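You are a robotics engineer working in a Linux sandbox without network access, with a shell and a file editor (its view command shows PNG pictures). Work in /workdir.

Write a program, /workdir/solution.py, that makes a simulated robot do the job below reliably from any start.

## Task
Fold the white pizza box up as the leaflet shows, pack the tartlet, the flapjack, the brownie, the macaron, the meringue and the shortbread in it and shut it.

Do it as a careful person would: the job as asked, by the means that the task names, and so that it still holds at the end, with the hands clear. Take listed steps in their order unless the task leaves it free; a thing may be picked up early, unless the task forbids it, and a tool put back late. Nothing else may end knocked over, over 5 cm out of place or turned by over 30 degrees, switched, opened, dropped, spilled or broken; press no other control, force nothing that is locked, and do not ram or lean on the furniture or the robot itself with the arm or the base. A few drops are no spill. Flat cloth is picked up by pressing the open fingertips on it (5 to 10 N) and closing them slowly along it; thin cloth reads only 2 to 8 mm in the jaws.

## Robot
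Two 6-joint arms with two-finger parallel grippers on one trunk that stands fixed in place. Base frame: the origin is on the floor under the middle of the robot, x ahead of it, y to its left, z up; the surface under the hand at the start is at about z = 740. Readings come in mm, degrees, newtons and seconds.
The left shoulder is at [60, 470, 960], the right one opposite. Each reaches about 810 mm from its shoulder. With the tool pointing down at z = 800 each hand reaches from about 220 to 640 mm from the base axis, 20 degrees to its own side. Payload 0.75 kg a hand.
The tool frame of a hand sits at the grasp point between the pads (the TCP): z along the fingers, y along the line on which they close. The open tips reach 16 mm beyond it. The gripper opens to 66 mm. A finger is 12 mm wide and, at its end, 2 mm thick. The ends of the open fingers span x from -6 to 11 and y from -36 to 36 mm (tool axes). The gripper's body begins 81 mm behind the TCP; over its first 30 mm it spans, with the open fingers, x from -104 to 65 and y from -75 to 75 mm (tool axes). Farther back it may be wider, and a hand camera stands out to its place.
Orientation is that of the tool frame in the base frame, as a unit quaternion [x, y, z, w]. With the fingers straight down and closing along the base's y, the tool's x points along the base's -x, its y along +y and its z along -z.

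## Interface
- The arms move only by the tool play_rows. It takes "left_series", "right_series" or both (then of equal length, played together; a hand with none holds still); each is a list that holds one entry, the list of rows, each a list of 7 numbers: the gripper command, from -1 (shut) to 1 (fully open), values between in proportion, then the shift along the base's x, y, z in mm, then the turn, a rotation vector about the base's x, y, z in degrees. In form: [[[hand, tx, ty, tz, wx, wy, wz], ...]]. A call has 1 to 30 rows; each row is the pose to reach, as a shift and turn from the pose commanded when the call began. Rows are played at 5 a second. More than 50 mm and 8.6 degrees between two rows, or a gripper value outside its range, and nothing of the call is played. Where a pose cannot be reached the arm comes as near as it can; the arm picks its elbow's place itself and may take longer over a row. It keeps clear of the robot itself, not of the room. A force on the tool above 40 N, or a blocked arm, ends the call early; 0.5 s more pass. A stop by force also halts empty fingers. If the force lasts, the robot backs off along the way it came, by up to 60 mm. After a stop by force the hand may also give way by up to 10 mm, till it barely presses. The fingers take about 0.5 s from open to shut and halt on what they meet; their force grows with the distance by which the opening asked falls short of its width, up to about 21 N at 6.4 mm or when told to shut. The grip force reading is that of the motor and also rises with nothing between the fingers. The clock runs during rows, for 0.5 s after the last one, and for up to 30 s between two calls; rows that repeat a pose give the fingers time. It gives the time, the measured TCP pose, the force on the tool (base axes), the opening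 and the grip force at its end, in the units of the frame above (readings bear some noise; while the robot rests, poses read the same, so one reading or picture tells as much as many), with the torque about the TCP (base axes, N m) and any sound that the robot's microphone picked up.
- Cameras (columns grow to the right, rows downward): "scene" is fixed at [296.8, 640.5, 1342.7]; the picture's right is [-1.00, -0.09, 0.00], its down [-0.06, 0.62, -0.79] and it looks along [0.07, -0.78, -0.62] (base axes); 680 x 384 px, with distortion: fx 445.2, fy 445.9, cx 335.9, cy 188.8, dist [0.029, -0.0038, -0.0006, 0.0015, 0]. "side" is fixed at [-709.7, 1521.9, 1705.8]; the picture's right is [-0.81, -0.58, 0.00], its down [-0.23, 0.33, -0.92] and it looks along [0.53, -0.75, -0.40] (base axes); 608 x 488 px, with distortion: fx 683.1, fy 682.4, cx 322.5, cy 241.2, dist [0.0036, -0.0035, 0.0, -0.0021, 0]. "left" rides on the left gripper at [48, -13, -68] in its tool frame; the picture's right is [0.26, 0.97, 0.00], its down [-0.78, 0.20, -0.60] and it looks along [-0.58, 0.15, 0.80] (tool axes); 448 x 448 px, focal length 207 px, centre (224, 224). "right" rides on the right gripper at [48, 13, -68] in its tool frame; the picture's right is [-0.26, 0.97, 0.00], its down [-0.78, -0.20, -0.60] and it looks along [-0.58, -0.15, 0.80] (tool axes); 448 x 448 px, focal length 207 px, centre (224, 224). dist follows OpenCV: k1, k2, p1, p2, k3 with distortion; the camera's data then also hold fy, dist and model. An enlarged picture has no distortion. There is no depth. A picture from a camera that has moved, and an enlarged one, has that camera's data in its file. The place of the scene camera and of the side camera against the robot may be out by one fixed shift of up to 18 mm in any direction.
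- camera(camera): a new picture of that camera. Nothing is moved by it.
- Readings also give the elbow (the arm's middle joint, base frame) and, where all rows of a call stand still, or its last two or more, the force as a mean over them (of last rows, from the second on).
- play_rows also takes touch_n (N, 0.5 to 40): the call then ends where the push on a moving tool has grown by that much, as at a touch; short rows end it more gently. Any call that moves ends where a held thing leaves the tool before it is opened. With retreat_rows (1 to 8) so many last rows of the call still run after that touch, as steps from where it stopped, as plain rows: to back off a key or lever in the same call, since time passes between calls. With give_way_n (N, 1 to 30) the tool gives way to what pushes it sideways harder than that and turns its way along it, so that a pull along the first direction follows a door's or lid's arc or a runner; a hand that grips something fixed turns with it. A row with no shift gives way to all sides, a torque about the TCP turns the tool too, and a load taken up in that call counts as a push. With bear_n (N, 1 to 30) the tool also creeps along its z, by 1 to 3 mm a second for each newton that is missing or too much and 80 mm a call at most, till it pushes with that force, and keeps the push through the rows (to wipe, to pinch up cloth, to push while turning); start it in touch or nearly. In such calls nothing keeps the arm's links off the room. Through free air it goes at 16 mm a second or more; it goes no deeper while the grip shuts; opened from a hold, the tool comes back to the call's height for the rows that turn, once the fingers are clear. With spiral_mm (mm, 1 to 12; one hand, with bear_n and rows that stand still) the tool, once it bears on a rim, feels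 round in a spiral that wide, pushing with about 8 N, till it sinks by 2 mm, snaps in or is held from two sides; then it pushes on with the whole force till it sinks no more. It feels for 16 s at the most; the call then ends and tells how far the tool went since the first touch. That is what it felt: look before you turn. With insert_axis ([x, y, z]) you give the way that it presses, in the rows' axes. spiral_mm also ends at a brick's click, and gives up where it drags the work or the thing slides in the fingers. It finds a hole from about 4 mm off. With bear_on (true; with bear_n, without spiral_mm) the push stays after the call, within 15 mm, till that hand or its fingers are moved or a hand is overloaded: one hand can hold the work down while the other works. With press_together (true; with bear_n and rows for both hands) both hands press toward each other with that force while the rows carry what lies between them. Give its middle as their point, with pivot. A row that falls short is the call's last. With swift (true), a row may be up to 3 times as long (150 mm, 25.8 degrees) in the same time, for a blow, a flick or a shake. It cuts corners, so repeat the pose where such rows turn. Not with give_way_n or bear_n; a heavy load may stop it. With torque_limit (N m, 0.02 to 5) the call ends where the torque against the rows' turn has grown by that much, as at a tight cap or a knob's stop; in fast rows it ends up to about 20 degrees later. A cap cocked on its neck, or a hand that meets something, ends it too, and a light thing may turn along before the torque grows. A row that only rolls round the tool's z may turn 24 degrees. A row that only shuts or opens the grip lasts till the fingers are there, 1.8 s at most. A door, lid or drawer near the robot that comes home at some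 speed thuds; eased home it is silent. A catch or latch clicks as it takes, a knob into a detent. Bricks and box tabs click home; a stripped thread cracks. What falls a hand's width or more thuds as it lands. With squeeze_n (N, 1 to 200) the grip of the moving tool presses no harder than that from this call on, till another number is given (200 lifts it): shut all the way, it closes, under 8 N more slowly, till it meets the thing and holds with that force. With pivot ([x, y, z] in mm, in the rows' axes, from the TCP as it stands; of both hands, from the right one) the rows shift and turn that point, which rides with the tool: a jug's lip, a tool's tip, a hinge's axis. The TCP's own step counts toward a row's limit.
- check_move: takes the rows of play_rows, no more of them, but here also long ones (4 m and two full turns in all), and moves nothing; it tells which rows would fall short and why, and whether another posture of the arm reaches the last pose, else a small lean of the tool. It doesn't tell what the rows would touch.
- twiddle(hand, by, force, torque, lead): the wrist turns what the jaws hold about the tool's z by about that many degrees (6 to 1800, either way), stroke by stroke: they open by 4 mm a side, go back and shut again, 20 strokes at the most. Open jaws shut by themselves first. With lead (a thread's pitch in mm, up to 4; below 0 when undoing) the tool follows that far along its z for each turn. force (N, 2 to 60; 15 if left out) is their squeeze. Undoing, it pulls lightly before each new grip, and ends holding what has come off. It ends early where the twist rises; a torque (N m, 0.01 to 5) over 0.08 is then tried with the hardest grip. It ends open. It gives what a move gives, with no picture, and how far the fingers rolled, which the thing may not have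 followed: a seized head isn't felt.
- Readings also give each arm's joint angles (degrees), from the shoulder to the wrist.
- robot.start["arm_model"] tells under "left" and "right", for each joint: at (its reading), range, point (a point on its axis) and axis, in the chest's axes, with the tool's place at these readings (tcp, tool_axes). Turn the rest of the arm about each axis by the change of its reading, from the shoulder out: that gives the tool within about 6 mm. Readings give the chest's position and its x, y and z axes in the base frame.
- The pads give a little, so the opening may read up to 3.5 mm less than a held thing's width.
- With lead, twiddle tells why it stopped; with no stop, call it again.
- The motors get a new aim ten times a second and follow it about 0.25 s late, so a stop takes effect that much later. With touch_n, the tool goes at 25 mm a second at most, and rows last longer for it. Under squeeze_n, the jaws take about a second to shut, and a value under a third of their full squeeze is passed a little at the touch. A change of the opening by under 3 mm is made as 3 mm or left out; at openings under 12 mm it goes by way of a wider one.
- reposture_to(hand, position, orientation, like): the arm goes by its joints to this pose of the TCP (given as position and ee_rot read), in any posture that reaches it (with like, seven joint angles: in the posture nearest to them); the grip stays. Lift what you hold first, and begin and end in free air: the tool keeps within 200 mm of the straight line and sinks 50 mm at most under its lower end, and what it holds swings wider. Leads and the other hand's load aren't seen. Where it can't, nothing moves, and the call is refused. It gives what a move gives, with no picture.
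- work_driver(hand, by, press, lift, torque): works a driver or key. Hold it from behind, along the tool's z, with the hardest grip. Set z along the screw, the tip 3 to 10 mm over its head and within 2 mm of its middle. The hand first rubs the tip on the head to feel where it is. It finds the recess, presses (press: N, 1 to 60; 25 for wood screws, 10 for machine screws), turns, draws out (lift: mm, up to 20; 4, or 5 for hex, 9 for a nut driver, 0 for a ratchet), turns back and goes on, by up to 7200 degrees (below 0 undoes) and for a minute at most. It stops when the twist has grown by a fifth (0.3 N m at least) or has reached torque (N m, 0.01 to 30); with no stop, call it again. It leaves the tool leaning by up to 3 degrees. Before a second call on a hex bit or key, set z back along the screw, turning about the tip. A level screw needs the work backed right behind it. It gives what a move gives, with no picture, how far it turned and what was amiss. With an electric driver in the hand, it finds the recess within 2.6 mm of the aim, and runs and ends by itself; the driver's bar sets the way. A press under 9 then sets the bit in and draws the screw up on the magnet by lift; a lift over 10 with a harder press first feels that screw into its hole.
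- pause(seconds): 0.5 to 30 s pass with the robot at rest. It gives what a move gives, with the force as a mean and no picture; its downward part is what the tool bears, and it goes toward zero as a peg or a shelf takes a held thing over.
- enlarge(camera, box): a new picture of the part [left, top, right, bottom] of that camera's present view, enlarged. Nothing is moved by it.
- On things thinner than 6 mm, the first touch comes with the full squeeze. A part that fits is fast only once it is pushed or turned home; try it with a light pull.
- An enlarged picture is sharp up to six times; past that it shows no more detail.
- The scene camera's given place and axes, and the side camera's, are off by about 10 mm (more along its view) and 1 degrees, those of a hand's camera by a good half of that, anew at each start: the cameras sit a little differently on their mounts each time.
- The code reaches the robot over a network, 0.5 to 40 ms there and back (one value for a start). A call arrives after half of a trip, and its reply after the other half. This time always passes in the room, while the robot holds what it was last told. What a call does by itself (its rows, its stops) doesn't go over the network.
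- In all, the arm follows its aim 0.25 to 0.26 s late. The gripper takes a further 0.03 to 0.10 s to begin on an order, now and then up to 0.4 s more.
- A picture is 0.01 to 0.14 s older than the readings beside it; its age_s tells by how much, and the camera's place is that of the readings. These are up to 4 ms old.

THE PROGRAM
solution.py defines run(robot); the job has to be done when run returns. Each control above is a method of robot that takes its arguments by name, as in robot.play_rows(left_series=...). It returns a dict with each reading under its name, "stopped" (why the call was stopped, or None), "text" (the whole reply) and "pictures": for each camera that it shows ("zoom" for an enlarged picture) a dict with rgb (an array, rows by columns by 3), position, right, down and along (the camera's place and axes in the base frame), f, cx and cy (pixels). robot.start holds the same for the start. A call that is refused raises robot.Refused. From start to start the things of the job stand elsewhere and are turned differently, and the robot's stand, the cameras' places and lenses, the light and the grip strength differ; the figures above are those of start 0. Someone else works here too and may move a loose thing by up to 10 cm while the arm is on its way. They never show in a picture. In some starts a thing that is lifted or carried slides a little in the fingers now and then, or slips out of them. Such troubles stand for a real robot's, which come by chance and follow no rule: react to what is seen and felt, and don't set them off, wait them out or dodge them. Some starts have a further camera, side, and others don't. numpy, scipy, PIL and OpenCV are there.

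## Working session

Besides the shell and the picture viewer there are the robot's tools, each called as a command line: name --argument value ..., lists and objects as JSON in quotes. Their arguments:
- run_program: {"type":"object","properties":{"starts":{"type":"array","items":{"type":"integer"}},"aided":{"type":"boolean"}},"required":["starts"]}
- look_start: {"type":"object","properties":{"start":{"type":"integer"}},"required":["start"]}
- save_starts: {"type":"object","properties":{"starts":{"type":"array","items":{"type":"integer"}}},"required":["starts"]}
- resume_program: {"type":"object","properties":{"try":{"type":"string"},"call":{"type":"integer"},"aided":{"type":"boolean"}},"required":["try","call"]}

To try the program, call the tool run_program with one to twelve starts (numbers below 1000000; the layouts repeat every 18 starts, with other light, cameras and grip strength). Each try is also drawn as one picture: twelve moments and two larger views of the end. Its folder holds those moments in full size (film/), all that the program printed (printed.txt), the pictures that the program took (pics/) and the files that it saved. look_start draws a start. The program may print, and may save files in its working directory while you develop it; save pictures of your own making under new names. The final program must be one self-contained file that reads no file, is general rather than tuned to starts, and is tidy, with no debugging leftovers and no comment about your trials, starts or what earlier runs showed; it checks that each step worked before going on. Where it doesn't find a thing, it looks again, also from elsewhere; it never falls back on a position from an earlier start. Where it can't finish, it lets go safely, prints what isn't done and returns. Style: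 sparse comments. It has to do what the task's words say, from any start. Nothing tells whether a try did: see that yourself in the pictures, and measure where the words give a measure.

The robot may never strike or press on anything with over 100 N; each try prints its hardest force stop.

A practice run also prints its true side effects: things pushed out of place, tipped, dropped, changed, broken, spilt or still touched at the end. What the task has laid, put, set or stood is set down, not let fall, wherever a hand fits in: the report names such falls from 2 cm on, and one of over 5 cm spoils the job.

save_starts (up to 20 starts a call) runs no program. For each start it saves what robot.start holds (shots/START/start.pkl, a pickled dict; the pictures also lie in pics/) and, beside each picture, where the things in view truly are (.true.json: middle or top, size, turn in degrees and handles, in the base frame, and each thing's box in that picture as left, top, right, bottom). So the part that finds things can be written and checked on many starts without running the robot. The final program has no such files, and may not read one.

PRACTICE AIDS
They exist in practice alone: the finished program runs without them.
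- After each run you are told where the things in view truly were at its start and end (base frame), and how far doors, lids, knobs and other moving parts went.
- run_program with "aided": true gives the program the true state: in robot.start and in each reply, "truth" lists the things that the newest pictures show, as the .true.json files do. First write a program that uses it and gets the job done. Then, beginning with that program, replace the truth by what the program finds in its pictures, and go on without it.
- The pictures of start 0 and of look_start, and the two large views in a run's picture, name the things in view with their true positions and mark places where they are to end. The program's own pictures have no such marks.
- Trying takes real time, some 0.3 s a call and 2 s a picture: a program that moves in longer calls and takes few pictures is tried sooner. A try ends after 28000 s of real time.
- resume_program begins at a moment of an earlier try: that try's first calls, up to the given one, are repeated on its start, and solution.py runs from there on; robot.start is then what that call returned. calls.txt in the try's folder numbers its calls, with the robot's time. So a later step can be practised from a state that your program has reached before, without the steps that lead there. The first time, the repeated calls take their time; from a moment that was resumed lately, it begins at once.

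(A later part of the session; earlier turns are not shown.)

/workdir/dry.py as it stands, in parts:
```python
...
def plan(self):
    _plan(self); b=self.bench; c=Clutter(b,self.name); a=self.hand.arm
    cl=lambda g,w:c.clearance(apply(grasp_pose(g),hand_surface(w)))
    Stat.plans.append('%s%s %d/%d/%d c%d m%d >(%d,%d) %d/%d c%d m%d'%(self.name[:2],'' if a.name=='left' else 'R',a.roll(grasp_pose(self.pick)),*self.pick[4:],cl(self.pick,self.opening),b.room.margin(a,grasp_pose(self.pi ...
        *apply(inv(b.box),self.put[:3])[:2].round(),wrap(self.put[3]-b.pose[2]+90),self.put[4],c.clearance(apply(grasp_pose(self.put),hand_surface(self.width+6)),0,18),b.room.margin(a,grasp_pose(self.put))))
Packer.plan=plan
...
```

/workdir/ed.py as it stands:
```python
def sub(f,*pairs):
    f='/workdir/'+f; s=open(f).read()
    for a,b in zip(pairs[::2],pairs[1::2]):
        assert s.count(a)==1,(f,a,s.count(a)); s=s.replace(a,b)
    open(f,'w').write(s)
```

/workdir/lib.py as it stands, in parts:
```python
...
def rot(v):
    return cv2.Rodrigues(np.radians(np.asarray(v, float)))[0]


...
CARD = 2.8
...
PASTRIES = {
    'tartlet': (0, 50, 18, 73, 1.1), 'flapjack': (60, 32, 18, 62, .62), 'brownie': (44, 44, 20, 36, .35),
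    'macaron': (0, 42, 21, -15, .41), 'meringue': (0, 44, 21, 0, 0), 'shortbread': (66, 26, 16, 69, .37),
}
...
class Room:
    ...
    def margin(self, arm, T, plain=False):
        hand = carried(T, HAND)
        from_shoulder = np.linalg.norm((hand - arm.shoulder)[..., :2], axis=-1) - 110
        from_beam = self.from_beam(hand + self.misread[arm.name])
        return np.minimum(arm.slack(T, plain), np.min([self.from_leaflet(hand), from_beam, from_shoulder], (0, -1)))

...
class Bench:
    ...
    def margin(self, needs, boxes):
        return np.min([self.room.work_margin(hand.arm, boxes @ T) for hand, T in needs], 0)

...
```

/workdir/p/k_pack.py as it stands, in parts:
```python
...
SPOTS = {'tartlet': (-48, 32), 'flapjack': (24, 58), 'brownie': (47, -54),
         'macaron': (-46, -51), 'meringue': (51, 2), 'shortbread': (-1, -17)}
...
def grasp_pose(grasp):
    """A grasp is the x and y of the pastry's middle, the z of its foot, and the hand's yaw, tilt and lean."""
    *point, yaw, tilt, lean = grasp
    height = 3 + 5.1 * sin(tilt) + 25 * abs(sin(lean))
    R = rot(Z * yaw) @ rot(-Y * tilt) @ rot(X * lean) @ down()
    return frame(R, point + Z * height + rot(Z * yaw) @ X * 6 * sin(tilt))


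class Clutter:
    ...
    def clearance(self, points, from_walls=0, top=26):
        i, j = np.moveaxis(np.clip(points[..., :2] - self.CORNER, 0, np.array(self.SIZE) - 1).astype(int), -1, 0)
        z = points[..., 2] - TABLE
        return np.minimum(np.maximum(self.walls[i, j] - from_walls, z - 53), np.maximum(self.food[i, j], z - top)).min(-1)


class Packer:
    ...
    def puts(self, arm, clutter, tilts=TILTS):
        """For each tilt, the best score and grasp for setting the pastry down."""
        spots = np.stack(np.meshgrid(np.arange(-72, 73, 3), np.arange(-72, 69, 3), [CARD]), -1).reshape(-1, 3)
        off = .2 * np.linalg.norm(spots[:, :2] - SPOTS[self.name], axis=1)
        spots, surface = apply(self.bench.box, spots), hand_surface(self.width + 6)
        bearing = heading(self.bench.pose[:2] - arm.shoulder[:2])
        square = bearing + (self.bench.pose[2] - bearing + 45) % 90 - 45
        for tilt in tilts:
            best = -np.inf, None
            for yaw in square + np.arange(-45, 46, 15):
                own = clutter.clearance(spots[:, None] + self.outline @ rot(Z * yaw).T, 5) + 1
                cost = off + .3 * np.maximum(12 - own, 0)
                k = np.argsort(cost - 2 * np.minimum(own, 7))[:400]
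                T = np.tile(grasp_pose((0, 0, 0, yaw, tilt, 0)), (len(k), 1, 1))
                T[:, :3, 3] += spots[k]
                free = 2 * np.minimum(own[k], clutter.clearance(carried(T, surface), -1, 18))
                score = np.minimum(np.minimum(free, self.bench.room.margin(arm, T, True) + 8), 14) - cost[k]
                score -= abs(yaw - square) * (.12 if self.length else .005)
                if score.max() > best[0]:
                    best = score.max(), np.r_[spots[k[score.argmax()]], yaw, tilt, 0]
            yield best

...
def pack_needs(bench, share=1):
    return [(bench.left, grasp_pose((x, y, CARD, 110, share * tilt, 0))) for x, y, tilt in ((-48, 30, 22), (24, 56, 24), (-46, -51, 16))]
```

```bash
cd /workdir; python3 - <<'E'
from ed import sub
sub('p/k_pack.py',"        off = .2 * np.linalg.norm(spots[:, :2] - SPOTS[self.name], axis=1)",
"        off = .04 * (len(PASTRIES) - len(self.bench.packed)) * np.linalg.norm(spots[:, :2] - SPOTS[self.name], axis=1)",
"""    return [(bench.left, grasp_pose((x, y, CARD, 110, share * tilt, 0))) for x, y, tilt in ((-48, 30, 22), (24, 56, 24), (-46, -51, 16))]""",
"""    return [(bench.left, grasp_pose((*SPOTS[name], CARD, 105, share * tilt, 0)))
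            for name, tilt in (('tartlet', 22), ('flapjack', 24), ('macaron', 16), ('brownie', 12))]""")
sub('dry.py',"'%s%s %d/%d/%d c%d m%d >(%d,%d) %d/%d c%d m%d'%(","'%s%s %d/%d/%d c%d m%d >(%d,%d) %d/%d c%d m%d o%d'%(",
"b.room.margin(a,grasp_pose(self.put))))","b.room.margin(a,grasp_pose(self.put)),c.clearance(self.put[:3]+self.outline@rot(Z*self.put[3]).T)))")
E
(python3 -u dry.py 10 2 6 7 14 plans > /tmp/d1.txt 2>&1 & python3 -u dry.py 9 4 11 16 17 plans > /tmp/d2.txt 2>&1; wait); grep -h "^[0-9]\|^    ta\|pack\ \|Error" /tmp/d1.txt /tmp/d2.txt | sed 's/ [-0-9]*\/[-0-9]*\/[-0-9]* c[-0-9]* m[-0-9]* >/>/g; s/foot.*//' | cut -c1-230
```

```text
10 [ 266.9 -232.8  172.8] 
    pack move [ 300. -190.  180.] -> [ 300. -145.  189.] [ 300. -100.  198.] [-103.    0.   30.]
    pack TIGHT [14, 0, 21, -16] box 2
    ta>(-48,33) -165/20 c7 m6 o25 | fl>(24,54) -180/25 c9 m9 o15 | br>(27,-45) -180/0 c18 m6 o28 | ma>(-45,-51) -180/0 c9 m18 o23 | me>(60,3) 135/15 c3 m1 o5 | sh>(-12,-9) -180/10 c4 m17 o3
2 [ 505.  -362.6  153.4] 
    pack TIGHT [-68, -76, -7, -26] box 20
    ta>(-33,21) -165/40 c3 m0 o40 | fl>(27,24) -180/40 c7 m6 o19 | br>(45,-54) -180/20 c7 m25 o19 | ma>(-45,-54) -180/20 c7 m7 o20 | me>(-9,-24) -180/30 c1 m18 o3 | sh>(69,15) -180/30 c-1 m-8 o12
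6 [ 337.3 -252.   188.8] 
    pack move [ 340. -120.  174.] -> [ 325. -100.  171.] [310. -80. 168.] [-103.    0.   30.]
    pack TIGHT [5, 11, 39, 12] box 2
    ta>(-48,33) -150/30 c12 m35 o25 | fl>(24,54) -180/20 c10 m16 o15 | br>(45,-54) -180/10 c8 m18 o19 | ma>(-45,-51) -180/5 c9 m11 o23 | me>(51,-3) 165/15 c6 m14 o5 | sh>(0,-15) -180/5 c6 m14 o6
7 [ 376.3 -208.9  199.7] 
    pack move [ 370. -130.  192.] -> [ 345. -100.  177.] [320. -70. 162.] [-103.    0.   30.]
    pack TIGHT [3, 10, 40, 22] box 4
    ta>(-48,33) -135/20 c13 m7 o25 | fl>(24,54) -180/15 c11 m9 o16 | br>(45,-54) -180/0 c7 m17 o19 | ma>(-45,-51) -180/5 c9 m6 o23 | me>(51,-3) -180/0 c6 m5 o5 | sh>(-9,-12) -180/5 c10 m7 o7
14 [ 383.9 -169.3  183.6] 
    pack move [ 370. -130.  192.] -> [ 355. -100.  189.] [340. -70. 186.] [-103.    0.   30.]
    ta>(-48,33) -150/20 c10 m5 o25 | fl>(24,54) -180/20 c10 m8 o15 | br>(45,-54) -180/0 c8 m18 o19 | ma>(-45,-51) -180/0 c9 m11 o23 | me>(48,-3) -180/5 c5 m19 o5 | sh>(-3,-15) -180/5 c7 m13 o5
9 [ 437.7 -297.7  193.8] 
    pack TIGHT [-75, -76, -17, -3] box 30
    ta>(-36,18) -164/40 c1 m-3 o37 | fl>(27,21) -180/40 c7 m5 o22 | br>(48,-54) -180/15 c5 m6 o19 | ma>(-24,-57) -180/20 c7 m6 o17 | me>(66,-6) -134/30 c-1 m-9 o1 | sh>(-66,-42) -164/25 c1 m-1 o3
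4 [ 428.4 -202.1  190.6] 
    pack move [ 370. -140.  192.] -> [ 340. -115.  186.] [310. -90. 180.] [-103.    0.   30.]
    pack TIGHT [6, 19, 46, 3] box 10
    ta>(-48,33) -150/25 c12 m16 o25 | fl>(24,54) -180/25 c11 m20 o16 | br>(45,-54) -180/0 c7 m7 o19 | ma>(-45,-51) -180/5 c9 m19 o23 | me>(48,-3) 165/5 c7 m8 o5 | sh>(-3,-15) -180/5 c7 m7 o6
11 [ 421.9 -127.3  189.6] 
    pack move [ 410. -100.  180.] -> [380. -55. 180.] [350. -10. 180.] [  0.  -10.    2.8]
    ta>(-48,33) -150/10 c7 m14 o25 | fl>(24,54) -180/5 c16 m11 o16 | br>(45,-54) -180/0 c7 m32 o19 | ma>(-45,-51) -180/0 c9 m47 o23 | me>(51,-3) -180/0 c6 m26 o5 | sh>(-3,-15) -180/0 c7 m42 o6
16 [ 379.8 -226.2  182.2] 
    pack move [ 410. -130.  180.] -> [ 360. -110.  174.] [310. -90. 168.] [103. -55.  30.]
    pack TIGHT [-4, 9, 40, 11] box 8
    ta>(-48,33) -150/25 c11 m11 o25 | fl>(24,54) -180/20 c10 m7 o15 | br>(45,-54) -180/0 c8 m15 o19 | ma>(-45,-51) -165/5 c9 m6 o23 | me>(51,-3) 165/15 c6 m12 o5 | sh>(-9,-12) -180/10 c9 m11 o6
17 [ 414.  -131.5  169.6] 
    pack move [ 390. -110.  186.] -> [370. -55. 186.] [350.   0. 186.] [  0.  -10.    2.8]
    ta>(-48,33) -150/10 c6 m25 o25 | fl>(24,54) -180/20 c10 m59 o15 | br>(45,-54) -180/0 c8 m32 o19 | ma>(-45,-51) -180/0 c9 m62 o23 | me>(51,-3) -180/0 c6 m31 o6 | sh>(-3,-15) -180/0 c7 m51 o5
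grep: warning: stray \ before white space
```

```bash
cd /workdir; ls; wc -l p/*; cat mk.py
```

```text
Z.pkl
an1.py
an10.py
an2.py
an3.py
an4.py
an5.py
an6.py
an7.py
an8.py
an9.py
bs.py
cal84.pkl
cf.py
cl.py
dbg.py
dbg_cal.py
dry.py
e1.py
ed.py
fit5.pkl
fr.py
ft.py
lay.py
lg.py
lib.py
lp.py
mk.py
mk0.sh
mkrooms.py
mon.txt
mont.py
mp.py
off.py
ov.py
ov2.py
p
p_old1
p_old2
p_old3
p_old4
p_old5
pics
rect.py
rl.py
rooms.pkl
runs
shots
sol_088.py
solution.py
src
start0
t1.py
t10.py
t11.py
t118.py
t12.py
t13.py
t14.py
t15.py
t16.py
t17.py
t18.py
t19.py
t2.py
t20.py
t21.py
t22.py
t23.py
t24.py
t3.py
t4.py
t5.py
t6.py
t7.py
t8.py
t9.py
t_lid.py
tools_truth.py
tp.py
truepose.npy
v
wa.py
x_c.py
x_head.py
x_map.py
x_wipe.py
xl.sh
   107 p/a_geo.py
   134 p/b_box.py
   258 p/c_arm.py
   268 p/d_see.py
    55 p/e_cal.py
    67 p/e_food.py
   117 p/f_room.py
   333 p/g_bench.py
   261 p/h_fold.py
   165 p/i_front.py
   179 p/j_lid.py
   212 p/k_pack.py
    94 p/y_run.py
  2250 total
"""python3 mk.py [last=N] [RUN_startS:CALL ...] [extra.py]  -> solution.py with the development wrapper"""
import sys,glob,pickle
src=''.join(open(f).read() for f in sorted(glob.glob('/workdir/p/[a-y]_*.py')))+open('/workdir/dbg.py').read()
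last=99; res=[]
for a in sys.argv[1:]:
    if a.startswith('last='): last=int(a[5:])
    elif a.endswith('.py'): src+=open(a).read()
    else:
        d,c=a.split(':'); sn=pickle.load(open(f'/workdir/runs/{d}/log.pkl','rb'))[0]
        if c[0]=='s': c=min(k for k in sn if pickle.loads(sn[k])[0]>=int(c[1:]))
        c=max(k for k in sn if k<=int(c)); res.append(sn[c]); print(d,'call',c,'step',pickle.loads(sn[c])[0])
src+=f'LAST={last}\nRESUME={res!r}\n'
compile(src,'solution.py','exec'); open('/workdir/solution.py','w').write(src)
```

```bash
cd /workdir; cat p/a_geo.py p/b_box.py p/c_arm.py
```

```text
"""Fold a pizza box, pack six pastries in it and shut it. Lengths in mm, angles in degrees, forces in N."""
import re

import cv2
import numpy as np
from scipy.spatial.transform import Rotation

X, Y, Z = np.eye(3)
TABLE = 740.0


class Failed(Exception):
    pass


class Blocked(Exception):
    pass


# ---------------------------------------------------------------- geometry

def rot(v):
    return cv2.Rodrigues(np.radians(np.asarray(v, float)))[0]


def rotvec(R):
    return np.degrees(cv2.Rodrigues(np.ascontiguousarray(R))[0][:, 0])


def frame(R=None, p=(0, 0, 0)):
    T = np.eye(4)
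    T[:3, 3] = p
    if R is not None:
        T[:3, :3] = R
    return T


def shift(x=0, y=0, z=0):
    return frame(None, (x, y, z))


def about(point, turn):
    R = rot(turn)
    return frame(R, point - R @ point)


def inv(T):
    return frame(T[:3, :3].T, -T[:3, 3] @ T[:3, :3])


def apply(T, points):
    return np.asarray(points, float) @ T[:3, :3].T + T[:3, 3]


def nudge(T, d):
    return frame(rot(d[3:]) @ T[:3, :3], T[:3, 3] + d[:3])


def delta(A, B):
    return np.r_[B[:3, 3] - A[:3, 3], rotvec(B[:3, :3] @ A[:3, :3].T)]


def gap(A, B):
    return np.linalg.norm(delta(A, B).reshape(2, 3), axis=1)


def blend(A, B, t):
    return nudge(A, t * delta(A, B))


def steps(A, B, limit):
    """Poses from A on to B, at most so many mm and degrees apart."""
    n = int(max(1, *np.ceil(gap(A, B) / limit)))
    return [blend(A, B, k / n) for k in range(1, n + 1)]


def on_table(pose):
    return frame(rot(Z * pose[2]), (pose[0], pose[1], TABLE))


def cos(a):
    return np.cos(np.radians(a))


def sin(a):
    return np.sin(np.radians(a))


def ray(a):
    return np.array([cos(a), sin(a)])


def heading(v):
    return np.degrees(np.arctan2(v[1], v[0]))


def wrap(a):
    return (a + 180) % 360 - 180


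def down(yaw=0):
    return rot(Z * yaw) @ np.diag([-1.0, 1, -1])


def tip_pose(point, R, y=0):
    """The hand's pose that puts a fingertip, y to the side of its middle, at the point."""
    return frame(R, np.asarray(point, float) - y * R[:, 1])


# ---------------------------------------------------------------- the box
# Box frame: origin under the middle of the base, +x to the "near" side, +y to the lid.

CARD = 2.8


def mirrored(half):
    return half + [(-x, y) for x, y in half[::-1]]


def box_panels():
    """name: (parent, point on the crease, direction away from it, outline of the flat panel)"""
    panels = {
        'base': (None, None, None, mirrored([(101.5, -106.6), (101.5, 106.4)])),
        'front': ('base', (0, -106.6), -90, mirrored([(102.6, -154.6), (102.6, -106.6)])),
        'rim': ('front', (0, -154.6), -90, mirrored([(99, -161.4), (99, -154.6)])),
        'inner': ('rim', (0, -161.4), -90, mirrored([(40, -205.4), (41, -208.4), (70.5, -208.4), (71.5, -205.4),
                                                    (95.5, -205.4), (99, -161.4)])),
        'back': ('base', (0, 106.4), 90, mirrored([(101.6, 106.4), (101.6, 154.6)])),
        'lid': ('back', (0, 154.6), 90, mirrored([(98.3, 154.6), (98.3, 357.4)])),
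        'flap': ('lid', (0, 357.4), 90, mirrored([(92.2, 357.4), (80.8, 397)])),
    }
    halves = {
        'wall': ('base', (101.5, 0), 0, [(101.5, -103.2), (149.6, -103.2), (149.6, 103.2), (101.5, 103.2)]),
        'front ear': ('wall', (125, -103.2), -90, [(104.6, -161.7), (137.5, -161.7), (147.3, -142),
                                                  (147.3, -103.2), (104.6, -103.2)]),
        'back ear': ('wall', (125, 103.2), 90, [(104.8, 103.2), (147.8, 103.2), (147.8, 138.5),
                                                (137.8, 157.8), (105, 157.8)]),
        'wing': ('lid', (98.3, 270), 0, [(98.3, 160.4), (106.1, 162.4), (115, 169.2), (127.1, 185.5),
                                         (137.4, 204), (137.4, 335), (98.3, 350)]),
    }
    for side, s in (('near ', 1), ('far ', -1)):
        for name, (parent, (x, y), way, outline) in halves.items():
            panels[side + name] = (side + parent if parent == 'wall' else parent, (s * x, y),
                                   way or 90 - 90 * s, [(s * u, v) for u, v in outline[::s]])
    return panels


PANELS = box_panels()
NAMES = list(PANELS)
SLOTS = [[(x, -101.4), (x, -97.1), (x + 36.2, -97.1), (x + 36.2, -101.4)] for x in (37.8, -74)]
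PLAN_SCALE, PLAN_ORIGIN = 4, np.array([155, 215])


def plan_cell(points):
    return (np.asarray(points) + PLAN_ORIGIN) * PLAN_SCALE


def box_plan():
    plan = np.full((620 * PLAN_SCALE, 310 * PLAN_SCALE), -1, np.int8)
    shapes = [(k, PANELS[name][3]) for k, name in enumerate(NAMES)] + [(-1, slot) for slot in SLOTS]
    for k, outline in shapes:
        cv2.fillPoly(plan, [np.int32(plan_cell(outline) * 8 - 4)], k, shift=3)
    return plan


PLAN = box_plan()


def panel_at(points):
    cell = np.clip(plan_cell(points), 0, np.array(PLAN.shape[::-1]) - 1).astype(int)
    return PLAN[cell[..., 1], cell[..., 0]]


def box_edges(step=5):
    """Points along the edges of both faces of all panels: panel, point, direction, is it a crease."""
    rows = []
    for k, outline in [(k, PANELS[name][3]) for k, name in enumerate(NAMES)] + [(0, slot) for slot in SLOTS]:
        outline = np.array(outline, float)
        for a, b in zip(outline, np.roll(outline, -1, 0)):
            length = np.linalg.norm(b - a)
            n, d = int(length / step), (b - a) / length
            for t in (np.arange(n) + .5) / max(n, 1):
                p = a + t * (b - a)
                crease = panel_at(p + .8 * np.array([d[1], -d[0]])) >= 0
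                rows += [(k, *p, z, *d, 0, crease) for z in (0, CARD)]
    rows = np.array(rows)
    return rows[:, 0].astype(int), rows[:, 1:4], rows[:, 4:7], rows[:, 7] > 0


EDGE_PANEL, EDGE_POINT, EDGE_WAY, EDGE_CREASE = box_edges()


def panel_frames(angles, base=np.eye(4)):
    frames = {'base': base}
    for name, (parent, point, way, _) in list(PANELS.items())[1:]:
        a = angles.get(name, 0)
        frames[name] = frames[parent]
        if a:
            frames[name] = frames[name] @ about(np.array([*point, CARD / 2]), a * np.array([sin(way), -cos(way), 0]))
    return frames


def centre_of_mass(angles):
    frames = panel_frames(angles)
    moments = {name: cv2.moments(np.float32(PANELS[name][3])) for name in NAMES}
    total = sum(frames[name] @ (m['m10'], m['m01'], 0, m['m00']) for name, m in moments.items())
    return total[:3] / total[3]


def hangs_on(name, others):
    return name is not None and (name in others or hangs_on(PANELS[name][0], others))


def panel_bounds(outline):
    """The planes (normal, distance) round a panel: its two faces, then the sides of its convex hull."""
    hull = cv2.convexHull(np.float32(outline))[:, 0]
    ways = np.roll(hull, -1, 0) - hull
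    normals = np.c_[ways[:, 1], -ways[:, 0]] / np.linalg.norm(ways, axis=1)[:, None]
    sides = [(*n, 0, n @ p) for n, p in zip(normals, hull)]
    return [(0, 0, -1, 0), (0, 0, 1, CARD)] + (2 * sides)[:8]


BOUNDS = np.array([panel_bounds(PANELS[name][3]) for name in NAMES], np.float32)


def cast(frames, origin, rays):
    """What each ray meets first: its depth, whether that is a white face, and how much that face looks up."""
    start = np.einsum('ki,kij->kj', origin - frames[:, :3, 3], frames[:, :3, :3])
    room = BOUNDS[..., 3] - np.einsum('kpi,ki->kp', BOUNDS[..., :3], start)
    rate = np.float32(BOUNDS[..., :3] @ frames[:, :3, :3].transpose(0, 2, 1)) @ np.float32(rays.T) + np.float32(1e-12)
    t = np.float32(room[..., None]) / rate
    entries = np.where(rate < 0, t, -np.inf)
    entry = entries.max(1)
    depth = np.where((entry > 0) & (entry < np.where(rate > 0, t, np.inf).min(1)), entry, np.inf)
    first, n = depth.argmin(0), np.arange(len(rays))
    depth = depth[first, n]
    point = start[first] + np.minimum(depth, 1e4)[:, None] * np.einsum('ni,nij->nj', rays, frames[first, :3, :3])
    card = panel_at(point[:, :2]) >= 0
    side = entries[first, :, n].argmax(1)
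    face = (side < 2) & np.isfinite(depth)
    return np.where(face & ~card, np.inf, depth), face & card, frames[first, 2, 2] * (2 * side - 1)


# ---------------------------------------------------------------- the arms

JOINTS = [0, 1, 3, 4, 5, 6]
STIFFNESS = np.array([1.5, 4.8, 4.0, 1.0, 1.9, .3])    # N m per degree
SAG = np.array([0, -.14, -.16, -.7, -.4, 0])           # degrees per N m of own weight
FRICTION = np.array([.26, .17, .2, .22, .18, .33])     # degrees
LOAD_FRICTION = np.array([0, .078, .11, 0, 0, 0])      # degrees per N m
TIPS = shift(3, 0, 16)    # a hand's pose is that of the point between its fingertips
WRIST, NEAREST, REACH, ELBOW_BEND = 216, 150, 592, 13
ROW = np.array([48, 8.3])


class Chain:
    def __init__(self, start, name):
        model = start['arm_model'][name]
        chest = frame(Rotation.from_matrix(np.array(start['chest axes']).T).as_matrix(), start['chest position'])
        self.at, self.range = np.array(model['at'])[JOINTS], np.array(model['range'])[JOINTS]
        self.points = apply(chest, model['point'])[JOINTS]
        axes = np.array(model['axis'])[JOINTS] @ chest[:3, :3].T
        self.axes = axes / np.linalg.norm(axes, axis=1)[:, None]
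        self.tool = chest @ frame(Rotation.from_matrix(np.array(model['tool_axes']).T).as_matrix(), model['tcp'])
        self.shoulder, self.range[2, 0] = self.points[1], ELBOW_BEND

    def links(self, q):
        T, points, axes = np.eye(4), [], []
        for point, axis, turn in zip(self.points, self.axes, q - self.at):
            points.append(T[:3, :3] @ point + T[:3, 3])
            axes.append(T[:3, :3] @ axis)
            T = T @ about(point, axis * turn)
        return T @ self.tool, np.array(points), np.array(axes)

    def pose(self, q):
        return self.links(q)[0]

    def jacobian(self, q):
        T, points, axes = self.links(q)
        return T, np.vstack([np.radians(np.cross(axes, T[:3, 3] - points)).T, axes.T])

    def weight(self, q):
        T, p, axes = self.links(q)
        mass = np.array([.79, .32, .41, .12, .62])
        centre = np.array([.3 * p[1] + .7 * p[2], .65 * p[2] + .35 * p[4], .17 * p[2] + .83 * p[4],
                           *apply(T, [(0, 0, -160), (-25, 0, -100)])])
        arm = np.einsum('jk,k,jki->ji', np.triu(np.ones((6, 5)), -1), mass, centre[None] - p[:, None])
        return 9.81e-3 * (arm[:, 0] * axes[:, 1] - arm[:, 1] * axes[:, 0])

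    def solve(self, T, q):
        q, weights = np.array(q, float), np.array([1, 1, 1, 3, 3, 3])
        for _ in range(40):
            now, J = self.jacobian(q)
            e, J = delta(now, T), J * weights[:, None]
            for _ in range(2):
                d = np.linalg.solve(J.T @ J + .02 * np.eye(6), J.T @ (e * weights))
                J = J * (np.clip(q + 1e-3 * np.sign(d), *self.range.T) != q)
            if abs(d).max() < .004:
                break
            q = np.clip(q + d * min(1, 15 / abs(d).max()), *self.range.T)
        return q


class Link:
    """Passes calls to the robot, keeps its last readings and counts the clicks that it hears."""

    def __init__(self, robot):
        self.robot, self.last, self.arms, self.clicks = robot, robot.start, [], 0

    def __call__(self, control, **arguments):
        reply = getattr(self.robot, control)(**arguments)
        if 'right_position' in reply:
            self.last = reply
        self.clicks += reply['text'].count('click')
        return reply


class Arm:
    """Moves the true tool: undoes the joints' offsets, and leads the soft joints by their sag, friction and load."""

    def __init__(self, link, name):
        self.link, self.name = link, name
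        link.arms.append(self)
        self.chain = Chain(link.last, name)
        self.shoulder = self.chain.shoulder
        self.nominal_mount = inv(self.read() @ TIPS) @ camera_pose(link.last['pictures'][name])
        self.calibrate(np.zeros(18))
        self.opening, self.trim, self.slip = self.width, np.zeros((2, 6)), np.zeros(6)
        self.command, self.goal, self.planned = self.read(), self.pose, self.joints
        self.synced = self.loaded = False

    def calibrate(self, errors):
        self.errors, self.offsets = errors, errors[:6]
        self.base = shift(*errors[6:9]) @ about(self.shoulder, errors[9:12])
        self.mount = nudge(self.nominal_mount, errors[12:])

    def read(self):
        last = self.link.last
        return frame(Rotation.from_quat(last[self.name + '_ee_rot']).as_matrix(), last[self.name + '_position'])

    @property
    def joints(self):
        q = np.array(self.link.last[self.name + '_joint angles'])[JOINTS]
        T, J = self.chain.jacobian(q)
        return q + np.linalg.solve(J.T @ J + np.eye(6), J.T @ delta(T, self.read()))

    @property
    def pose(self):
        return self.pose_at(self.joints)

    @property
    def width(self):
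        return self.link.last[self.name + '_width']

    @property
    def force(self):
        return np.array(self.link.last[self.name + '_ft_force'])

    @property
    def balls(self):
        """Balls (centre, radius) that cover the hand and the forearm."""
        hand = np.array([(-.08 * h, side * (self.width / 2 + 1 + .2 * h), -h, 7 + .3 * h)
                         for side in (1, -1) for h in (3, 12, 24, 38, 56, 78)]
                        + [(0, 42, -110, 45), (0, -42, -110, 45), (50, 0, -100, 42), (-62, 0, -128, 58), (0, 0, -165, 55)])
        forearm = np.linspace(apply(self.pose, (0, 0, -WRIST)), self.link.last[self.name + '_elbow'], 6)
        return np.r_[np.c_[apply(self.pose, hand[:, :3]), hand[:, 3]], np.c_[forearm, np.full(6, 55)]]

    def pose_at(self, q):
        return self.base @ self.chain.pose(q + self.offsets) @ TIPS

    def misread(self, T):
        """How far from its true place the robot takes the hand to be, near that pose."""
        return (self.chain.pose(self.posture(T)) @ TIPS - T)[:3, 3]

    def joints_for(self, T, near):
        return self.chain.solve(inv(self.base) @ T @ inv(TIPS), near + self.offsets) - self.offsets

    def roll(self, T):
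        wrist = apply(T, (0, 0, -WRIST))
        return wrap(heading(wrist - self.shoulder) - heading((T[1, 1] - T[0, 0], -T[1, 0] - T[0, 1])))

    def posture(self, T):
        sign = self.chain.axes[0, 2]
        bearing = heading(apply(T, (0, 0, -WRIST)) - self.shoulder)
        return self.joints_for(T, np.array([sign * bearing, 20, 80, 0, 80, np.clip(sign * self.roll(T), -170, 170)]))

    def slack(self, T, plain=False):
        """How far the wrist is from the limits of its reach and of its bend, for one pose or many.
        plain: it has to bend downward, so that no way between such poses flips it."""
        tool = T[..., :3, 2]
        wrist = T[..., :3, 3] - WRIST * tool - self.shoulder
        far, out = np.linalg.norm(wrist, axis=-1), np.linalg.norm(wrist[..., :2], axis=-1)
        forearm = np.arctan2(wrist[..., 2], out) - np.arccos(np.minimum(far / 606, 1))
        turned = ((wrist * tool)[..., :2].sum(-1) / out + 1j * tool[..., 2]) * np.exp(-1j * forearm)
        bend = np.degrees(np.arccos(np.clip(turned.real, -1, 1)))
        return np.min([REACH - far, out - NEAREST, 4 * (bend - 12), 4 * (122 - bend), -500 * turned.imag + 500 * (not plain)], 0)

    def resync(self):
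        """Gives the robot a known commanded pose again; only in free air."""
        target = shift(z=6) @ self.read()
        like = np.insert(self.posture(self.pose), 2, 0)
        like[6] += 360 * np.round((self.joints[5] - like[6]) / 360)
        self.link('reposture_to', hand=self.name, position=target[:3, 3].tolist(),
                  orientation=Rotation.from_matrix(target[:3, :3]).as_quat().tolist(),
                  like=like.tolist())
        self.command, self.synced, self.loaded, self.goal = target, True, False, self.pose

    def lead(self, q, torque=0):
        weight = self.chain.weight(q)
        return SAG * weight + (FRICTION + LOAD_FRICTION * abs(weight - torque)) * self.slip + torque / STIFFNESS

    def play(self, poses, openings=None, push=(0, 0, 0), finger=0, slips=6, **options):
        """Follows the poses, pushing with the given force at the given fingertip (-1, 0 or 1)."""
        push = np.broadcast_to(np.asarray(push, float), (len(poses), 3))
        openings = np.broadcast_to(np.clip(self.opening if openings is None else openings, 0, 66), len(poses))
        loaded, before = bool(push.any()), self.joints
        q = self.planned if loaded and self.loaded else before
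        rows, last, travel = [], self.command, np.zeros(6)
        for T, force, opening in zip(poses, push, openings):
            d = self.joints_for(T, q) - q
            q, travel = q + d, np.where(travel * d < 0, 0, travel) + d
            self.slip = np.sign(d) + (self.slip - np.sign(d)) * np.exp(-abs(d) / (.25 if loaded else .06))
            J = self.chain.jacobian(q)[1]
            moment = np.cross(T[:3, :3] @ apply(TIPS, Y * finger * opening / 2), force)
            torque = (np.degrees(J[:3].T @ force) + J[3:].T @ moment) / 1000
            aim = q + self.lead(q, torque) + self.trim[0] * (1 - self.slip) / 2 + self.trim[1] * (1 + self.slip) / 2
            target = self.chain.pose(aim)
            way = steps(last, target, ROW * (3 if options.get('swift') else 1))
            rows += zip(way, np.linspace(self.opening, opening, len(way) + 1)[1:].tolist())
            last, self.opening = target, float(opening)
        self.planned, self.goal, self.loaded = q, poses[-1], loaded
        self.send(rows, options, slips)
        if not loaded:
            q = self.joints
            if abs(q - self.planned).max() > 15:
                self.lose('astray')
            self.trim *= np.exp(-abs(q - before) / 30)
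            miss = np.clip(aim - q - self.lead(q), -1, 1)
            for k, way in enumerate((-1, 1)):
                self.trim[k] += np.where((self.slip * way > .7) & (travel * way > .08), .7 * (miss - self.trim[k]), 0)
        return self.link.last

    def send(self, rows, options, slips=6):
        for k in range(0, len(rows), 30):
            series = [[w / 33 - 1, *delta(self.command, T).tolist()] for T, w in rows[k:k + 30]]
            reply = self.link('play_rows', **{self.name + '_series': [series]}, **options)
            self.command = rows[k:k + 30][-1][0]
            slip = re.search(r'row (\d+).*left the tool', reply['stopped'] or '')
            if slip and slips:
                return self.go_on(rows[k + max(int(slip[1]), 1) - 1:] or rows[-1:], options, slips - 1)
            if reply['stopped'] or 'measured one' in reply['text']:
                self.lose(reply['stopped'] or 'out of reach')

    def go_on(self, rows, options, slips):
        """Card that slides in the fingers stops a call too, which drops both arms' commanded poses."""
        work = [(arm, [(arm.command, arm.opening)], {}) for arm in self.link.arms if arm is not self and arm.loaded]
        for arm in self.link.arms:
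            arm.command, arm.synced = shift(z=3) @ arm.read(), False
        for arm, ((first, opening), *rest), options in work + [(self, rows, options)]:
            arm.send([(T, opening) for T in steps(arm.command, first, (15, 5))] + rest, options, slips)

    def lose(self, why):
        for arm in self.link.arms if self.link.last['stopped'] else [self]:
            arm.command, arm.planned, arm.goal = arm.read(), arm.joints, arm.pose
            arm.synced = arm.loaded = False
        raise Blocked(f'{self.name} arm: {why}')

    def grip(self, opening, rows, squeeze=200):
        """Moves the fingers alone."""
        self.opening = float(np.clip(opening, 0, 66))
        self.send([(self.command, self.opening)] * rows, {'squeeze_n': squeeze})

    def go(self, T, opening=None, step=30, turn=7, hold=0, **options):
        return self.play(steps(self.goal, T, (step, turn)) + [T] * hold, opening, **options)

    def rise(self, height, **options):
        return self.go(shift(z=height) @ self.goal, **options)

    def fly(self, T, opening=None, speed=2):
        """A move in free air: straight for the tool, and by the joints for its turn."""
        if not self.synced:
            self.resync()
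        start, q = self.pose, self.joints
        turn = self.posture(T) - q
        n = int(max(abs(turn).max() / 7.5, gap(start, T)[0] / 35) / speed) + 1
        poses = [frame(self.pose_at(q + t * turn)[:3, :3], start[:3, 3] + t * (T[:3, 3] - start[:3, 3]))
                 for t in np.arange(1, n + 1) / n]
        self.play(poses, opening, **({'swift': True} if speed > 1 else {}))

    def settle(self, tries=2, tolerance=1):
        for _ in range(tries):
            miss = gap(self.pose, self.goal)
            if miss[0] < tolerance and miss[1] < .4 * tolerance:
                break
            self.play([self.goal])

    def look(self):
        self.link('pause', seconds=.7)
        return View(self, self.link('camera', camera=self.name)['pictures'][self.name])
```

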